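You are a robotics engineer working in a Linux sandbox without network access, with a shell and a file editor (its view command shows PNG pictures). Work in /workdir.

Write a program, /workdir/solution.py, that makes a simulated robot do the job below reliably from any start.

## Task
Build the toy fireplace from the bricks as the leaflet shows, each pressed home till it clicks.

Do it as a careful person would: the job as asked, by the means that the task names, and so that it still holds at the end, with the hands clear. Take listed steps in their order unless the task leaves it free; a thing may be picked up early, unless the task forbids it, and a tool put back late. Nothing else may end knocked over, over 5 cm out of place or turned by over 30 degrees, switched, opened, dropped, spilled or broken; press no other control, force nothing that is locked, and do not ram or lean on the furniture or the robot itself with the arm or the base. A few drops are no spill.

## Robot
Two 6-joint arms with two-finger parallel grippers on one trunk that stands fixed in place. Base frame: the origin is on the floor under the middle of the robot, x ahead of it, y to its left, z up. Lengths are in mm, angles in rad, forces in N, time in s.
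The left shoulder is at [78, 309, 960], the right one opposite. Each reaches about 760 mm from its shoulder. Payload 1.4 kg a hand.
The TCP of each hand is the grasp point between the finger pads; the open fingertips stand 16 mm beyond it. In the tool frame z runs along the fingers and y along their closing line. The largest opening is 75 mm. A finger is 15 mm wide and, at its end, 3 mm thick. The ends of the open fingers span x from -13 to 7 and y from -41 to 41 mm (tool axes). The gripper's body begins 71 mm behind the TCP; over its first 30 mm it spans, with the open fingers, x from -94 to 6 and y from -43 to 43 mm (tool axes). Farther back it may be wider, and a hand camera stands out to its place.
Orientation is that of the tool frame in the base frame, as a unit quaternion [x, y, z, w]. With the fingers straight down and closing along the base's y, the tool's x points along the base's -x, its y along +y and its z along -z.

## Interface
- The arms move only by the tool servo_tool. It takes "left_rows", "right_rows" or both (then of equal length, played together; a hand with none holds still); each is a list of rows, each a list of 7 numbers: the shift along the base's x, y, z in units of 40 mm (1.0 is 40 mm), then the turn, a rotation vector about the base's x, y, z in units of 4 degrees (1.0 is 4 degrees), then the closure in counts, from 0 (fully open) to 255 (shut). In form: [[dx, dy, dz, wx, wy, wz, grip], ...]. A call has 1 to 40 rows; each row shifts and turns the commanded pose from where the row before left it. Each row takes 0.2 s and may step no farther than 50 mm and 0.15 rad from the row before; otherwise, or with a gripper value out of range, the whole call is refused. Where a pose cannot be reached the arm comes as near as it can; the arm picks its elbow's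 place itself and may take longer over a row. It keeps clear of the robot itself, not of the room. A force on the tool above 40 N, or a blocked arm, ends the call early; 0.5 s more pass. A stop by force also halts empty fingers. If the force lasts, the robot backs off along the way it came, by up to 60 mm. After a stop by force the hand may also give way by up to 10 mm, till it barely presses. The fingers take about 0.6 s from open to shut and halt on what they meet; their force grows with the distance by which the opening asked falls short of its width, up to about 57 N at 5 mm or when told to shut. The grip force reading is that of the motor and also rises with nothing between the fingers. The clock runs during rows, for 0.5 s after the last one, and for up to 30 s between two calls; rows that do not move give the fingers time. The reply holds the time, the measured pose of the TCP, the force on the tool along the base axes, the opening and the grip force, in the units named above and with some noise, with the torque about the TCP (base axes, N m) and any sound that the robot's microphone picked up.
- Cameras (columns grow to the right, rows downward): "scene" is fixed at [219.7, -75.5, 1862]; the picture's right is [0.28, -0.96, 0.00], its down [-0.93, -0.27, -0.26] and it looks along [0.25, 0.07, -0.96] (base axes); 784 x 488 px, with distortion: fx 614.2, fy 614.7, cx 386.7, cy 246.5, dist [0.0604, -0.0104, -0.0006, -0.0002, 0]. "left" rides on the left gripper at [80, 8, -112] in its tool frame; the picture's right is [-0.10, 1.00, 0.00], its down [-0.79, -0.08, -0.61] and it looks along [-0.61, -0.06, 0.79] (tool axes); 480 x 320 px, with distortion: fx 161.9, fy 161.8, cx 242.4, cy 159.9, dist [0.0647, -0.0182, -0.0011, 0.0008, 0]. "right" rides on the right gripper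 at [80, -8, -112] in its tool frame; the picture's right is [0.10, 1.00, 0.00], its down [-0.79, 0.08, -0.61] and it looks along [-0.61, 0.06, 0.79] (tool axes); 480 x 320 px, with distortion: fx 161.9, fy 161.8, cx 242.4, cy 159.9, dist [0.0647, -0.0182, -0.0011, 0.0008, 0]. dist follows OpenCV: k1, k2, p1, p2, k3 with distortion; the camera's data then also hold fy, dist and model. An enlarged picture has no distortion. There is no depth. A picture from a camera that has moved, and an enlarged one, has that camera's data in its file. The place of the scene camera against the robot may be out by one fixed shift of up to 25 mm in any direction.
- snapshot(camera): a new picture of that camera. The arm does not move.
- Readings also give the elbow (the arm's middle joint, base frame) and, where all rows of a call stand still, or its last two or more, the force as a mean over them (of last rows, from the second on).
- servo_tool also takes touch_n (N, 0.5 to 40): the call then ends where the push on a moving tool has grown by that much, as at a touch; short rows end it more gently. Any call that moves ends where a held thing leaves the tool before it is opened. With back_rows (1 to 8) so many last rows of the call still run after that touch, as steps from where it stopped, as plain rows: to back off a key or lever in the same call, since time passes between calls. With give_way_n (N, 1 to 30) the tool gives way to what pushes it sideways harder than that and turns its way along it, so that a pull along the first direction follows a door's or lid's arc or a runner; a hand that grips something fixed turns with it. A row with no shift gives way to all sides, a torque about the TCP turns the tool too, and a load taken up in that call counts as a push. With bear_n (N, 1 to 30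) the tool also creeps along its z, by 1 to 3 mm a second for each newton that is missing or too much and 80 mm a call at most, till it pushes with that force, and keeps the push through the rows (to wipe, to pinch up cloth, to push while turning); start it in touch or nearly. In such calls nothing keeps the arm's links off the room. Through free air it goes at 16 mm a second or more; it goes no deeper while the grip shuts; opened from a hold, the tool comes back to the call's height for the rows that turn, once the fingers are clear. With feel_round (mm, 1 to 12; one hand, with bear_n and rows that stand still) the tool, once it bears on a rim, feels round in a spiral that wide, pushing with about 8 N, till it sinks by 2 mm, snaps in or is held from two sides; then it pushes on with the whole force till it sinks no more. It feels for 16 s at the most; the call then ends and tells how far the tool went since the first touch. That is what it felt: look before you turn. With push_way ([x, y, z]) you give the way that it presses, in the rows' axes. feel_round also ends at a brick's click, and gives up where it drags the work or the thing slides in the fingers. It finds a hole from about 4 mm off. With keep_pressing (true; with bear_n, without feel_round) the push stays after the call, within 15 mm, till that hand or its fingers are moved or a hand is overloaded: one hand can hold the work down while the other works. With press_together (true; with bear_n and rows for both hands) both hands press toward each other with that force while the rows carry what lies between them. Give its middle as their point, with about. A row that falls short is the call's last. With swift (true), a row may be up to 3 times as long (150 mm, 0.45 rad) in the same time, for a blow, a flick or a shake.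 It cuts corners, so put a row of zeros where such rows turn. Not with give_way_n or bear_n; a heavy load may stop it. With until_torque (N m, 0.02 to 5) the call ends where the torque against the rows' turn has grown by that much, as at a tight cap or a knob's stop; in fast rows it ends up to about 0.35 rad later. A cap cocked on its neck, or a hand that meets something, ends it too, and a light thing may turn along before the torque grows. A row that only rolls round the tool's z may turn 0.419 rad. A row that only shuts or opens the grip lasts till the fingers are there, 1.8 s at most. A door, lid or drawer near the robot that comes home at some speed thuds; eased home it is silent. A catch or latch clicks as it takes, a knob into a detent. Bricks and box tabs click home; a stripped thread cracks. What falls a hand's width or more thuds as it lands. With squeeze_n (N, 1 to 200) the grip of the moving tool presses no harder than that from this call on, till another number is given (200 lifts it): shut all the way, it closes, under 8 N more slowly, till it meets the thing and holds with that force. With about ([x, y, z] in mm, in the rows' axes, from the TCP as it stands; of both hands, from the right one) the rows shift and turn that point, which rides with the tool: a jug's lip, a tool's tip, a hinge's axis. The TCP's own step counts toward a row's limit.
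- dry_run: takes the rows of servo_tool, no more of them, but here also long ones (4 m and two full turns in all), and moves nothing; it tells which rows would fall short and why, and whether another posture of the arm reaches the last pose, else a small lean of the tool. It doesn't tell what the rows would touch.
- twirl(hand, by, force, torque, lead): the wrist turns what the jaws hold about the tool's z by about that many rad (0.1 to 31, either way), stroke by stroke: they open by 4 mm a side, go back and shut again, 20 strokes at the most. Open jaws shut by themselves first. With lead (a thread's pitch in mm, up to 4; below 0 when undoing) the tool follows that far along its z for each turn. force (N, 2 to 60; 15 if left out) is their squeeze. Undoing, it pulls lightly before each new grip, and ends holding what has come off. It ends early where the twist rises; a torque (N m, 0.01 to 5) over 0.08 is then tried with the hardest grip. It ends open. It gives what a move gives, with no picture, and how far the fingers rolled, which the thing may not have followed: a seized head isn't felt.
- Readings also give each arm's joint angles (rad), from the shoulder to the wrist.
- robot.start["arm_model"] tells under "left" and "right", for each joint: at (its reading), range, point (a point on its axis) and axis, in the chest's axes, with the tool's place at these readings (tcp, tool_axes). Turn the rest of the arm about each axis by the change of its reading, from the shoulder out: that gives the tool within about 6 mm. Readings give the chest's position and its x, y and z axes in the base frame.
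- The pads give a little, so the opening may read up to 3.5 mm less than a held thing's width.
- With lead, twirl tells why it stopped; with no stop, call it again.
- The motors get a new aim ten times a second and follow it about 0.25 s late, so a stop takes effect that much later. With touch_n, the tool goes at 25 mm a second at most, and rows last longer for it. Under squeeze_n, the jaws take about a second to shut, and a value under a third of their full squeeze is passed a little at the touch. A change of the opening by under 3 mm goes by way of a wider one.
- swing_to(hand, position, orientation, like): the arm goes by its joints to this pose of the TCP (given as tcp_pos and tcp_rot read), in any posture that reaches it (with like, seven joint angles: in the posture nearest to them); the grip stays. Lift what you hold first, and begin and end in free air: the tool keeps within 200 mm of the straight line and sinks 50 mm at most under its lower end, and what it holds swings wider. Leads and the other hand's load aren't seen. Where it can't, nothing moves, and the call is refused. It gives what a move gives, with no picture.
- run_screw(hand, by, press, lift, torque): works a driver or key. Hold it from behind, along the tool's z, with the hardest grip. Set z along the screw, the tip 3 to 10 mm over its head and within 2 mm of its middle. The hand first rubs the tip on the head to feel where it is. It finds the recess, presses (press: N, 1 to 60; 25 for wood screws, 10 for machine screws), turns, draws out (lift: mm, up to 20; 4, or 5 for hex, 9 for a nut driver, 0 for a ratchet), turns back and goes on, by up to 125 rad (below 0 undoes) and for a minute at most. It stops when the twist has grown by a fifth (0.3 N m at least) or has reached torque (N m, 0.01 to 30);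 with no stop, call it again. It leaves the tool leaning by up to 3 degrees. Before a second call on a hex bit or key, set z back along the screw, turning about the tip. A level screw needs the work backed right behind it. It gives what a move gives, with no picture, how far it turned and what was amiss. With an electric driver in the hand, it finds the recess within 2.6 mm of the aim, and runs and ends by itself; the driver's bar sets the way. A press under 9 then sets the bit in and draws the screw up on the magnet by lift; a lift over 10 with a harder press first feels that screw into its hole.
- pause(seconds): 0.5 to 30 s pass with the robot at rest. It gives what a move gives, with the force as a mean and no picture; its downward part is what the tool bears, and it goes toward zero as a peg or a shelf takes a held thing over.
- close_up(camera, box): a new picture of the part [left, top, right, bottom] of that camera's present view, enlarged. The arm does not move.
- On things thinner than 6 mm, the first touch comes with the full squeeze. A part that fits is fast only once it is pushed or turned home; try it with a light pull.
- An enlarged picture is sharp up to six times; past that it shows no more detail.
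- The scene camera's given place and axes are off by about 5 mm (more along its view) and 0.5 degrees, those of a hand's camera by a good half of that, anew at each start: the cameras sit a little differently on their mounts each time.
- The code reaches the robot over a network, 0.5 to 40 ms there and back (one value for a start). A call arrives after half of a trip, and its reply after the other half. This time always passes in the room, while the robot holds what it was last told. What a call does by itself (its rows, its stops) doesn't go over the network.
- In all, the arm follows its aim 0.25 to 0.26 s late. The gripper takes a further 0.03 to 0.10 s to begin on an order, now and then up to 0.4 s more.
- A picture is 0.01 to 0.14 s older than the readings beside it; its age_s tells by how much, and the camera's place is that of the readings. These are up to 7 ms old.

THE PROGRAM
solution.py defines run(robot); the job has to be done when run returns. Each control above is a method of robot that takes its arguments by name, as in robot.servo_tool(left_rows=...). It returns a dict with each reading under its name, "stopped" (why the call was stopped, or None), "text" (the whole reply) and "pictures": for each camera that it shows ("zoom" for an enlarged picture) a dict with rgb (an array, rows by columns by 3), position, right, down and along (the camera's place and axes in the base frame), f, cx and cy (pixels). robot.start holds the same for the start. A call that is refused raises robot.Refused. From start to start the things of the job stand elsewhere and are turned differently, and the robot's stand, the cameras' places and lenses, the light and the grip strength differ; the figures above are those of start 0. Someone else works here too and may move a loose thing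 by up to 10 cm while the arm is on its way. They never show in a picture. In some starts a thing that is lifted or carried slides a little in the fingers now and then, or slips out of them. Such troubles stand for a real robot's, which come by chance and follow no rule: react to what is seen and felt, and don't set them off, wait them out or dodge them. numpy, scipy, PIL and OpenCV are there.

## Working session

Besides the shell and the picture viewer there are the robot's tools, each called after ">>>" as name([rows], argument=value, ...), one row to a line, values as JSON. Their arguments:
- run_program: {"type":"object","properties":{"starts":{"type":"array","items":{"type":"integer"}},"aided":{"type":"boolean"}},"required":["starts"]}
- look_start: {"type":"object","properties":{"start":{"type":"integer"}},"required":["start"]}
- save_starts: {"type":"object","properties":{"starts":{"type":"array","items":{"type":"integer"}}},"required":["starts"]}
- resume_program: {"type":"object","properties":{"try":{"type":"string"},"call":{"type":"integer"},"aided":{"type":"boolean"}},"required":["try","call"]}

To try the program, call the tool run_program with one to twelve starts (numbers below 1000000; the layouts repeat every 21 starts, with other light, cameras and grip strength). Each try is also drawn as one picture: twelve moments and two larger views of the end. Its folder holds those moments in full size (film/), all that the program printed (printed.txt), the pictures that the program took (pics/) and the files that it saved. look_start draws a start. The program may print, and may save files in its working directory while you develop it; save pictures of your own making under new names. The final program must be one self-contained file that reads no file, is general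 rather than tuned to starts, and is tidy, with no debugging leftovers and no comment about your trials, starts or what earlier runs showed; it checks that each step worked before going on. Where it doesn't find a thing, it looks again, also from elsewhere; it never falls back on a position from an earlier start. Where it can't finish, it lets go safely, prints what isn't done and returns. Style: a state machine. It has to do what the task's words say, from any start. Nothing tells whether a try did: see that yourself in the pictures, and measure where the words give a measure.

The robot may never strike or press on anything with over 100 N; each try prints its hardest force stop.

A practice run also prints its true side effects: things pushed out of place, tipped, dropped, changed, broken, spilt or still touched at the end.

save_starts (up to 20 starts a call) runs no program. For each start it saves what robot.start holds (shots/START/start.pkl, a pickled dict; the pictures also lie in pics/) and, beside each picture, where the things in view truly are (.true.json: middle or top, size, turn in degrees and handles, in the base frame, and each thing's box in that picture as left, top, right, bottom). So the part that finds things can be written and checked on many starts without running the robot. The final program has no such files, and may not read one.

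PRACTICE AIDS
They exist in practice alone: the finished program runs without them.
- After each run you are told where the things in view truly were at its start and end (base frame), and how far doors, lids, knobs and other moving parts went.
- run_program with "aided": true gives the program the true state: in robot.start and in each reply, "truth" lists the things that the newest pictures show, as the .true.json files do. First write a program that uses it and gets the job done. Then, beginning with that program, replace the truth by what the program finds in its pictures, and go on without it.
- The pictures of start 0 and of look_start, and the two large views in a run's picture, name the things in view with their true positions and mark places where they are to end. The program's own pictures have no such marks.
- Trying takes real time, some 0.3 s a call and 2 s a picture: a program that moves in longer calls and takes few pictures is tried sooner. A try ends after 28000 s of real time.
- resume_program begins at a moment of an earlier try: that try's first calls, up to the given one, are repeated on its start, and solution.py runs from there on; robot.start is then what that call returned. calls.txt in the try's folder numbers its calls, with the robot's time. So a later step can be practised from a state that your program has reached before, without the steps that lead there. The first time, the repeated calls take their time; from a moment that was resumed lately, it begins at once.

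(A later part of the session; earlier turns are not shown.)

```bash
cd /workdir && ls -la . src exp && cat build.sh && cat src/a_base.py src/b_shapes.py
```

```text
.:
total 136
drwxr-xr-x 10 agent agent  4096 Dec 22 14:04 .
drwxr-xr-x 22 root  root   4096 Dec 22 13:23 ..
drwxr-xr-x  2 agent agent  4096 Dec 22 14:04 __pycache__
-rwxr-xr-x  1 agent agent   237 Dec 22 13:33 build.sh
-rw-r--r--  1 agent agent   726 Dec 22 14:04 dev.py
drwxr-xr-x  2 agent agent  4096 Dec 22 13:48 exp
-rw-r--r--  1 agent agent 31553 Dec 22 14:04 lib.py
-rw-r--r--  1 agent agent   400 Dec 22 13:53 mont.py
drwxr-xr-x  2 agent agent  4096 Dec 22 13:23 pics
drwxr-xr-x 12 agent agent  4096 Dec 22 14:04 runs
drwxr-xr-x 22 agent agent  4096 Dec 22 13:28 shots
-rwxr-xr-x  1 agent agent   145 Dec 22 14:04 show.sh
-rw-r--r--  1 agent agent 39590 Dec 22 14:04 solution.py
drwxr-xr-x  2 agent agent  4096 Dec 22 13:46 src
drwxr-xr-x  3 agent agent  4096 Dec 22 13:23 start0
-rw-r--r--  1 agent agent   315 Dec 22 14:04 sub.py
drwxr-xr-x  2 agent agent  4096 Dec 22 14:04 tmp

exp:
total 36
drwxr-xr-x  2 agent agent 4096 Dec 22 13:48 .
drwxr-xr-x 10 agent agent 4096 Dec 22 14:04 ..
-rw-r--r--  1 agent agent 1643 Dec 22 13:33 calib.py
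-rw-r--r--  1 agent agent 1569 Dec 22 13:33 common.py
-rw-r--r--  1 agent agent 5953 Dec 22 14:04 phys0.py
-rw-r--r--  1 agent agent  827 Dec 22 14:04 phys1.py
-rw-r--r--  1 agent agent  961 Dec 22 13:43 push.py
-rw-r--r--  1 agent agent 1257 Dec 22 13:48 rec.py

src:
total 52
drwxr-xr-x  2 agent agent  4096 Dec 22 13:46 .
drwxr-xr-x 10 agent agent  4096 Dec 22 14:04 ..
-rw-r--r--  1 agent agent  4899 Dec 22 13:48 a_base.py
-rw-r--r--  1 agent agent  4484 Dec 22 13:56 b_shapes.py
-rw-r--r--  1 agent agent 13831 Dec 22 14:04 c_vision.py
-rw-r--r--  1 agent agent  8339 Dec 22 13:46 d_arm.py
#!/bin/bash
cd /workdir
if [ -z "$1" ]; then cat src/[a-z]_*.py > solution.py; else cat src/[a-z]_*.py > solution.py; for f in "$@"; do cat exp/$f.py >> solution.py; done; fi
cat src/[a-z]_*.py > lib.py
python3 -m py_compile solution.py
"""Builds the toy fireplace of the leaflet on the green base plate."""
import itertools

import cv2
import numpy as np
from scipy.spatial import ConvexHull
from scipy.spatial.transform import Rotation

# ---------------------------------------------------------------- poses (4 x 4, mm)

UP = np.array([0.0, 0.0, 1.0])
DEG = np.pi / 180


def pose(place=(0, 0, 0), axes=np.eye(3)):
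    T = np.eye(4)
    T[:3, :3], T[:3, 3] = axes, place
    return T


def shift(x=0.0, y=0.0, z=0.0):
    return pose((x, y, z))


def turn(x=0.0, y=0.0, z=0.0):
    return pose(axes=cv2.Rodrigues(np.array([x, y, z], float))[0])


def inv(T):
    return pose(-T[:3, :3].T @ T[:3, 3], T[:3, :3].T)


def carry(T, points):
    return np.asarray(points, float) @ T[:3, :3].T + T[:3, 3]


def from_twist(v):
    return shift(*v[:3]) @ turn(*v[3:])


def to_twist(T):
    return np.r_[T[:3, 3], Rotation.from_matrix(T[:3, :3]).as_rotvec()]


def yaw_of(T):
    return np.arctan2(T[1, 0] - T[0, 1], T[0, 0] + T[1, 1])


def lean_of(T):
    return np.arccos(np.clip(T[2, 2], -1, 1))


def wrap(angle, period=2 * np.pi):
    return (angle + period / 2) % period - period / 2


def levelled(T, z=None):
    return shift(T[0, 3], T[1, 3], T[2, 3] if z is None else z) @ turn(z=yaw_of(T))


def nearest_twin(T, like, period):
    """Of the poses that a brick's symmetry makes look alike, the one nearest to the given one."""
    return T @ turn(z=period * round(yaw_of(inv(T) @ like) / period))


def norm(v):
    return np.linalg.norm(v, axis=-1)


def unit(v):
    return v / np.maximum(norm(v), 1e-9)[..., None]


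def dot(a, b):
    return (a * b).sum(-1)


FINGERS_DOWN = turn(y=np.pi)


# ---------------------------------------------------------------- kinematics

class Chain:
    """The six joints of one arm: a turret, three parallel hinges and a two-joint wrist."""

    def __init__(self, model, chest):
        used = [i for i, axis in enumerate(model["axis"]) if norm(np.array(axis)) > 0.5]
        self.at = np.array(model["at"])[used]
        self.limits = np.array(model["range"])[used]
        self.points = carry(chest, np.array(model["point"])[used])
        self.axes = unit(np.array(model["axis"])[used] @ chest[:3, :3].T)
        self.tool = chest @ pose(model["tcp"], Rotation.from_matrix(np.array(model["tool_axes"]).T).as_matrix())
        p, a = self.points, self.axes
        self.foot = p[0, :2]
        self.wrist = carry(inv(self.tool), p[4] + a[4] * dot(p[5] - p[4], a[4]))
        self.shoulder = np.array([norm(p[1, :2] - self.foot), p[1, 2]])
        self.upper, self.fore = norm(p[2] - p[1]), norm(p[3] - p[2])
        self.drop = norm(np.cross(p[3] - p[4], a[4]))
        out = unit(np.r_[p[3, :2] - self.foot, 0])
        side = np.cross(UP, out)
        self.signs = np.sign(dot(a, np.array([UP, side, side, side, out, self.tool[:3, 2]])))
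        self.zero = self.at - self.signs * self._angles(self.tool[None])[0][0]

    def _angles(self, T):
        wrist = T[:, :3, :3] @ self.wrist + T[:, :3, 3]
        flat = wrist[:, :2] - self.foot
        out = np.c_[unit(flat), np.zeros(len(T))]
        side = np.cross(UP, out)
        z = T[:, :3, 2]
        pitch = np.arctan2(-dot(z, out), -z[:, 2])
        fifth = out * np.cos(pitch)[:, None] - UP * np.sin(pitch)[:, None]
        r = norm(flat) + self.drop * np.sin(pitch) - self.shoulder[0]
        h = wrist[:, 2] + self.drop * np.cos(pitch) - self.shoulder[1]
        span = np.hypot(r, h)
        elbow = np.arccos(np.clip((span ** 2 - self.upper ** 2 - self.fore ** 2)
                                  / (2 * self.upper * self.fore), -1, 1))
        lift = np.arctan2(r, h) - np.arctan2(self.fore * np.sin(elbow), self.upper + self.fore * np.cos(elbow))
        roll = np.arctan2(dot(T[:, :3, 1], fifth), -dot(T[:, :3, 0], fifth))
        angles = np.c_[np.arctan2(flat[:, 1], flat[:, 0]), lift, elbow, pitch - lift - elbow,
                       np.arcsin(np.clip(dot(z, side), -1, 1)), roll]
        return angles, self.upper + self.fore - span

    def joints(self, T):
        return self.zero + self.signs * self._angles(T[None])[0][0]

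    def room(self, poses):
        """For each tool pose, the least distance of a joint from its end (rad); below 0 it is out of reach."""
        angles, slack = self._angles(np.reshape(poses, (-1, 4, 4)))
        q = self.zero + self.signs * angles
        ends = np.minimum(q - self.limits[:, 0], self.limits[:, 1] - q).min(1)
        return np.minimum(ends, (slack - 4) / 100)

    def forward(self, q):
        """The tool's pose, and each joint's point and axis."""
        T, points, axes = np.eye(4), [], []
        for p, a, angle in zip(self.points, self.axes, q - self.at):
            points.append(carry(T, p))
            axes.append(T[:3, :3] @ a)
            T = T @ pose(p) @ turn(*(a * angle)) @ pose(-p)
        return T @ self.tool, np.array(points), np.array(axes)


# ---------------------------------------------------------------- the bricks and the leaflet

PITCH, BRICK, PLATE = 16.0, 19.2, 6.4
STUD_RADIUS, STUD_BORE, STUD_HEIGHT = 4.65, 2.9, 4.25
SEAM = 0.2


def prism(profile, half_width):
    return np.array([(x, y, z) for y in (-half_width, half_width) for x, z in profile], float)


def line_samples(a, b, spacing=1.2):
    count = max(2, int(norm(b - a) / spacing))
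    along = (np.arange(count)[:, None] + 0.5) / count
    return np.c_[a + along * (b - a), np.tile(unit(b - a), (count, 1))]


def ring_samples(centre, radius, count):
    a = (np.arange(count) + 0.5) * 2 * np.pi / count
    return np.c_[centre + radius * np.c_[np.cos(a), np.sin(a), 0 * a], -np.sin(a), np.cos(a), 0 * a]


class Solid:
    """A convex body."""

    def __init__(self, corners, planes=None):
        self.corners = np.asarray(corners, float)
        self.planes = np.unique(ConvexHull(corners).equations.round(6), axis=0) if planes is None else planes

    def moved(self, T):
        return Solid(carry(T, self.corners), self.planes @ inv(T))

    def gap(self, points):
        return (points @ self.planes[:, :3].T + self.planes[:, 3]).max(-1)

    def hides(self, points, margin):
        """Which of the points it hides from an eye at the origin, when grown by the margin."""
        rate = points @ self.planes[:, :3].T
        rate[np.abs(rate) < 1e-9] = 1e-9
        t = (margin - self.planes[:, 3]) / rate
        return np.where(rate < 0, t, 0).max(1) < np.minimum(np.where(rate > 0, t, 1).min(1), 1)


class Shape:
    """A kind of brick. Its origin is the middle of its underside; x runs along it, and down a slope."""

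    def __init__(self, name, colour, nx, ny, height, form="box"):
        self.name, self.colour, self.height, self.form = name, colour, height, form
        self.half = a, b = np.array([nx, ny]) * PITCH / 2 - SEAM
        self.period = 2 * np.pi if form == "slope" else np.pi / 2 if nx == ny else np.pi
        cells = [((i - (nx - 1) / 2) * PITCH, (j - (ny - 1) / 2) * PITCH, height)
                 for i in range(nx) for j in range(ny)]
        self.studs = np.array([c for c in cells if form != "slope" or c[0] < 0])
        if form == "round":
            edges = [ring_samples((0, 0, z), a, 40) for z in (0, height)]
            self.solids = [Solid(np.vstack(edges)[::2, :3])]
        else:
            profile = [(-a, 0), (a, 0), (a, height), (-a, height)]
            parts = [profile]
            if form == "slope":
                profile = [(-a, 0), (a, 0), (a, 4.0), (0, height), (-a, height)]
                parts = [profile]
            elif form == "arch":
                leg, crown = a - PITCH + 2 * SEAM, height - PLATE
                profile = [(leg, 0), (a, 0), (a, height), (-a, height), (-a, 0), (-leg, 0)]
                parts = [[(s * leg, 0), (s * a, 0), (s * a, height), (s * leg, height)] for s in (-1, 1)]
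                parts.append([(-a, crown), (a, crown), (a, height), (-a, height)])
            self.solids = [Solid(prism(part, b)) for part in parts]
            c, n = prism(profile, b), len(profile)
            edges = [line_samples(c[i], c[i + n]) for i in range(n)]
            edges += [line_samples(c[i + k], c[(i + 1) % n + k]) for i in range(n - (form == "arch")) for k in (0, n)]
        outline = sum(map(len, edges))
        for stud in self.studs:
            top = stud + UP * STUD_HEIGHT
            edges += [ring_samples(top, STUD_RADIUS, 16), ring_samples(top, STUD_BORE, 16),
                      ring_samples(stud, STUD_RADIUS, 8)]
        self.edges = np.vstack(edges)
        self.edges[:, 2] = np.maximum(self.edges[:, 2], SEAM)
        self.on_stud = np.arange(len(self.edges)) >= outline
        self.corners = np.vstack([s.corners for s in self.solids])
        self.radius = norm(self.corners[:, :2]).max()


BASE = Shape("green base plate", "green", 10, 6, PLATE)
BLACK = Shape("black 1x4 brick", "black", 4, 1, BRICK)
FLAME = Shape("orange sloped brick", "orange", 2, 2, BRICK, "slope")
HEARTH = Shape("beige 2x3 plate", "beige", 3, 2, PLATE)
RED = Shape("red 2x2 brick", "red", 2, 2, BRICK)
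ARCH = Shape("white arch", "white", 6, 2, BRICK, "arch")
WHITE = Shape("white 1x2 brick", "white", 2, 1, BRICK)
MANTEL = Shape("brown 2x4 plate", "brown", 4, 2, PLATE)
HOOD = Shape("grey sloped brick", "grey", 2, 2, BRICK, "slope")
CHIMNEY = Shape("grey 2x2 brick", "grey", 2, 2, BRICK)
CANDLE = Shape("yellow round brick", "yellow", 1, 1, BRICK, "round")
```

```bash
cd /workdir && cat src/c_vision.py
```

```text
# ---------------------------------------------------------------- fitting models to pictures

class Picture:
    """An enlarged picture, which has no distortion."""

    def __init__(self, data):
        self.rgb = np.ascontiguousarray(data["rgb"])
        self.f, self.centre = float(data["f"]), np.array([data["cx"], data["cy"]]) - 0.5
        self.size = np.array(self.rgb.shape[1::-1])
        axes = Rotation.from_matrix(np.c_[data["right"], data["down"], data["along"]]).as_matrix()
        self.read = pose(data["position"], axes)
        self.soft = cv2.GaussianBlur(self.rgb.astype(np.float32), (0, 0), 0.7) + 20
        self._maps = None

    def edge_maps(self):
        """For eight directions of the normal, how plain an edge each pixel has."""
        if self._maps is None:
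            dx, dy = (cv2.Sobel(np.log(self.soft), cv2.CV_32F, *way) / 8 for way in ((1, 0), (0, 1)))
            xx, yy, xy = (dx * dx).mean(2), (dy * dy).mean(2), (dx * dy).mean(2)
            power = xx + yy + 1e-12
            plain = power / (power + 0.035 ** 2)
            maps = [plain * np.clip(((xx - yy) * np.cos(a) + 2 * xy * np.sin(a)) / power, -0.2, 1)
                    for a in np.arange(8, dtype=np.float32) * np.float32(np.pi / 4)]
            self._maps = np.array([cv2.GaussianBlur(m, (0, 0), 1.0) for m in maps])
            self._maps[:, [0, -1]] = self._maps[:, :, [0, -1]] = 0
        return self._maps

    def project(self, points):
        return self.centre + self.f * points[..., :2] / np.maximum(points[..., 2:], 1)

    def rays(self, pixels):
        flat = (np.asarray(pixels, float) - self.centre) / self.f
        return np.concatenate([flat, np.ones_like(flat[..., :1])], -1)

    def shows(self, pixels, border=2):
        return ((pixels > border) & (pixels < self.size - 1 - border)).all(-1)

    def slopes(self, pixels, normals, offsets):
        """The strength of an edge across each normal, at each offset along it."""
        along = normals[:, ::-1] * (-1, 1)
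        change = level = 0
        for side, way in itertools.product((-1.3, 0, 1.3), (-1, 1)):
            at = (pixels + side * along)[:, None] + (offsets + way * 0.75)[None, :, None] * normals[:, None]
            value = cv2.remap(self.soft, at.astype(np.float32), None, cv2.INTER_LINEAR, borderMode=cv2.BORDER_REPLICATE)
            change, level = change + way * value / 3, level + value / 6
        return norm(change / level.mean(1, keepdims=True)) / np.sqrt(3)


class Outline:
    """Points on the edges of a body that a picture should show; T takes the body's frame to the camera's."""

    def __init__(self, picture, edges, owner=None, on_stud=None):
        self.picture, self.points, self.tangents, self.owner = picture, edges[:, :3], edges[:, 3:], owner
        self.on_stud = np.zeros(len(edges), bool) if on_stud is None else on_stud

    def __len__(self):
        return len(self.points)

    def drawn(self, T):
        """The edge points in the camera's frame, their pixels, and the edges' normals in the picture."""
        seen = carry(T, self.points)
        pixels = self.picture.project(seen)
        along = unit(self.picture.project(seen + 0.1 * self.tangents @ T[:3, :3].T) - pixels)
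        return seen, pixels, along[:, ::-1] * (-1, 1)

    def match(self, pixels, normals, reach):
        """For each point, the offset of the likeliest edge along its normal, and how plain that edge is."""
        step = 0.5 if reach < 4 else 1.0
        offsets = np.arange(-np.ceil(reach) - step, np.ceil(reach) + 1.5 * step, step)
        s = self.picture.slopes(pixels, normals, offsets)
        before, here, after = s[:, :-2], s[:, 1:-1], s[:, 2:]
        plain = here ** 2 / (here ** 2 + 0.05 ** 2) * ((here >= before) & (here > after))
        best = (plain * np.sqrt(here) * np.exp(-(offsets[1:-1] / reach) ** 2)).argmax(1)
        pick = np.arange(len(s)), best
        bend = np.minimum(before[pick] - 2 * here[pick] + after[pick], -1e-9)
        return offsets[1:-1][best] + step * np.clip((before[pick] - after[pick]) / (2 * bend), -0.5, 0.5), plain[pick]

    def support(self, T):
        """For each point, from 0 to 1, how well the picture bears it out."""
        _, pixels, normals = self.drawn(T)
        offset, plain = self.match(pixels, normals, 2)
        return plain * np.exp(-0.5 * (offset / 1.0) ** 2)

    def refine(self, T, reaches, spread, prior=None):
        """Draws the edges onto the picture's. The spread (mm, rad) ties the pose to the prior."""
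        prior = T if prior is None else prior
        stiffness = np.diag(1 / np.asarray(spread, float) ** 2)
        for reach in reaches:
            seen, pixels, normals = self.drawn(T)
            offset, plain = self.match(pixels, normals, reach)
            pull = np.c_[normals, -dot(normals, seen[:, :2]) / seen[:, 2]] * (self.picture.f / seen[:, 2:])
            pull = pull @ T[:3, :3]
            J = np.c_[pull, np.cross(self.points, pull)]
            strayed, change = to_twist(inv(prior) @ T), np.zeros(6)
            for scale in (reach / 2, reach / 3, reach / 4):
                scale = max(scale, 0.6)
                weight = plain / (1 + ((offset - J @ change) / scale) ** 2) / (3 * scale) ** 2
                self.information = J.T @ (J * weight[:, None]) + stiffness
                change = np.linalg.solve(self.information, J.T @ (weight * offset) - stiffness @ strayed)
            T = T @ from_twist(change)
        return T

    def search(self, T, span, step, turns=(0,), axes=(0, 1, 5), count=1):
        """The best poses on a grid of shifts along two axes and turns about a third (numbered as in a twist)."""
        maps = self.picture.edge_maps()
        grid = np.arange(-int(span / step), int(span / step) + 1) * step
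        shifts = np.stack(np.meshgrid(grid, grid, indexing="ij"), -1).reshape(-1, 2).astype(np.float32)
        chosen = np.concatenate([group[np.linspace(0, len(group) - 1, min(len(group), 170)).astype(int)]
                                 for group in (np.flatnonzero(self.on_stud), np.flatnonzero(~self.on_stud))])
        found = []
        for angle in turns:
            spun = from_twist(np.eye(6)[axes[2]] * angle)
            seen, _, normals = (values[chosen] for values in self.drawn(T @ spun))
            ways = np.round(np.arctan2(normals[:, 1], normals[:, 0]) / np.pi * len(maps)).astype(int) % len(maps)
            moved = seen.astype(np.float32) + (shifts @ T[:3, list(axes[:2])].T.astype(np.float32))[:, None]
            u, v = np.clip(self.picture.project(moved) + 0.5, 0, self.picture.size - 1).astype(int).T
            score = maps[ways[:, None], v, u].mean(0)
            peaks = np.flatnonzero(score >= cv2.dilate(score.reshape(len(grid), -1), np.ones((5, 5))).ravel())
            for k in peaks[np.argsort(-score[peaks])[:count]]:
                found.append((score[k], T @ pose(shifts[k] @ np.eye(3)[list(axes[:2])]) @ spun))
        return [T for _, T in sorted(found, key=lambda item: -item[0])[:count]]


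def trace(picture, parts, T, screens=(), margin=1.5):
    """The outline of rigidly joined bricks, (shape, place) each; T takes their frame to the camera's."""
    eye = inv(T)[:3, 3]
    edges, owner, on_stud = [], [], []
    for index, (shape, place) in enumerate(parts):
        own, flags = shape.edges, shape.on_stud
        if shape.form == "round":
            side = unit(np.cross(carry(inv(place), eye), UP)) * shape.half[0]
            own = np.vstack([own] + [line_samples(s * side, s * side + UP * shape.height, 0.8) for s in (-1, 1)])
            flags = np.r_[flags, np.zeros(len(own) - len(flags), bool)]
        edges.append(np.c_[carry(place, own[:, :3]), own[:, 3:] @ place[:3, :3].T])
        owner.append(np.full(len(own), index))
        on_stud.append(flags)
    edges, owner, on_stud = np.vstack(edges), np.concatenate(owner), np.concatenate(on_stud)
    seen = carry(T, edges[:, :3])
    keep = np.flatnonzero((seen[:, 2] > 20) & picture.shows(picture.project(seen), 4))
    bodies = [(solid.moved(T @ place), -0.12) for shape, place in parts for solid in shape.solids]
    for solid, grown in [(screen, margin) for screen in screens] + bodies:
        keep = keep[~solid.hides(seen[keep], grown)]
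    studs = np.vstack([carry(place, shape.studs) for shape, place in parts])
    keep = keep[~behind_studs(edges[keep, :3], eye, studs)]
    return Outline(picture, edges[keep], owner[keep], on_stud[keep])


def behind_studs(points, eye, studs):
    hidden = np.zeros(len(points), bool)
    for level in np.unique(studs[:, 2].round(1)):
        row = studs[np.abs(studs[:, 2] - level) < 0.1]
        near = np.flatnonzero((points[:, 2] < level + STUD_HEIGHT - 0.2) & (points[:, 2] > level - 25))
        p = points[near]
        run = (eye - p)[:, :2] / np.maximum(eye[2] - p[:, 2:], 1)
        to = row[None, :, :2] - p[:, None, :2]
        rise = dot(to, run[:, None]) / np.maximum(dot(run, run), 1e-9)[:, None]
        rise = np.clip(rise, np.maximum(level - p[:, 2:], 0), level + STUD_HEIGHT - p[:, 2:])
        hidden[near] |= (norm(to - rise[..., None] * run[:, None]) < STUD_RADIUS - 0.1).any(1)
    return hidden


def fingertip_edges(side, width):
    """The outline of the end of one finger as the hand's camera sees it, in the tool frame."""
    strokes = [((6, 2.9, 14.5), (6, 7.6, -11.5), 1.0), ((6, 0.7, 16), (6, 2.2, 16), 0.1),
               ((5, 0, 16.3), (-6, 0, 16.3), 0.5)]
    place = lambda p: np.array([p[0], side * (width / 2 + p[1]), p[2]])
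    return np.vstack([line_samples(place(a), place(b), spacing) for a, b, spacing in strokes])


def find_fingers(picture, mount, width):
    """The camera's true pose on the hand, from where it sees the fingertips; None if they are not plain."""
    T, rows, sums = inv(mount), [], []
    for side in (-1, 1):
        outline = Outline(picture, fingertip_edges(side, width))
        tip = np.array([6, side * (width / 2 + 1.5), 16])
        ray = unit(carry(outline.search(T, 9, 0.2)[0], tip))
        across = np.eye(3) - np.outer(ray, ray)
        rows.append(across)
        sums.append(-across @ T[:3, :3] @ tip)
    T = pose(np.linalg.lstsq(np.vstack(rows), np.concatenate(sums), rcond=None)[0], T[:3, :3])
    outline = Outline(picture, np.vstack([fingertip_edges(side, width) for side in (-1, 1)]))
    T = outline.refine(T, (5, 3, 2, 2), (3, 3, 3, 0.003, 1e-4, 0.003))
    if outline.support(T).mean() > 0.6 and norm(inv(T)[:3, 3] - mount[:3, 3]) < 14:
        return inv(T)
    return None


def green_mask(rgb):
    r, g, b = np.moveaxis(cv2.GaussianBlur(rgb, (0, 0), 1).astype(np.float32), 2, 0)
    mask = ((g > 1.25 * r + 3) & (g > 1.3 * b + 3) & (g * g > 2.2 * r * b)).astype(np.uint8)
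    return cv2.morphologyEx(mask, cv2.MORPH_CLOSE, np.ones((3, 3)))


def on_level(picture, camera, pixels, z):
    """Where the rays through the pixels meet the level z."""
    rays = picture.rays(pixels) @ camera[:3, :3].T
    return camera[:3, 3] + rays * ((z - camera[2, 3]) / np.minimum(rays[..., 2:], -1e-3))


def find_base(picture, camera, table, screens=()):
    """The bare base plate's pose in the camera's frame, from its colour and corners; None if not seen."""
    count, labels, stats, _ = cv2.connectedComponentsWithStats(green_mask(picture.rgb))
    lens = np.array([[picture.f, 0, picture.centre[0]], [0, picture.f, picture.centre[1]], [0, 0, 1]])
    corners = np.c_[np.array([(-1, -1), (1, -1), (1, 1), (-1, 1)]) * (BASE.half + 1), np.full(4, 4.0)]
    for label in 1 + np.argsort(-stats[1:, cv2.CC_STAT_AREA])[:2]:
        hull = cv2.convexHull(cv2.findNonZero((labels == label).astype(np.uint8)))
        if len(hull) < 5:
            continue
        flat = on_level(picture, camera, hull[:, 0], table + 4)[:, :2].astype(np.float32)
        middle, size, angle = cv2.minAreaRect(flat)
        scale = 2 * BASE.half.sum() / max(sum(size) - 4, 1)
        if not 0.6 < scale < 1.6:
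            continue
        T = inv(camera) @ shift(*middle, table) @ turn(z=(angle + 90 * (size[0] < size[1])) * DEG)
        T[:3, 3] *= scale
        quad = cv2.approxPolyN(hull.astype(np.float32), 4).reshape(-1, 2).astype(float)
        drawn = picture.project(carry(T, corners))
        quad = min((np.roll(quad[::way], k, 0) for k in range(4) for way in (1, -1)),
                   key=lambda q: norm(q - drawn).sum())
        _, spin, place = cv2.solvePnP(corners, quad, lens, None, to_twist(T)[3:].copy(), T[:3, 3].copy(), True)
        for T in (from_twist(np.r_[place.ravel(), spin.ravel()]), T):
            fit = fit_parts(picture, [(BASE, np.eye(4))], T, screens, 5, (30, 30, 30, 0.3, 0.3, 0.3), (7, 6, 5, 4))
            if fit.quality > 0.62 and lean_of(camera @ fit.T) < 12 * DEG:
                return fit.T
    return None


class Fit:
    def __init__(self, T, outline):
        self.T, self.outline = T, outline
        self.support = outline.support(T) if len(outline) > 20 else np.zeros(len(outline))
        self.quality = self.support.mean() if len(outline) > 20 else 0.0


def fit_parts(picture, parts, T, screens, span, spread, reaches=(5, 4), turns=(0,), axes=(0, 1, 5), count=1):
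    """Searches round the pose T, then refines the best finds; gives the one the picture bears out best."""
    outline = trace(picture, parts, T, screens)
    if len(outline) <= 20:
        return Fit(T, outline)
    step = max(1.5 * carry(T, outline.points)[:, 2].mean() / picture.f, span / 25)
    fits = []
    for start in outline.search(T, span, step, turns, axes, count) if span else [T]:
        guess = start
        for stage in (tuple(reaches) + (3,), (3, 2, 2, 1.5)):
            outline = trace(picture, parts, guess, screens)
            if len(outline) > 20:
                guess = outline.refine(guess, stage, spread, start)
        fits.append(Fit(guess, outline))
    return max(fits, key=lambda fit: fit.quality)
```

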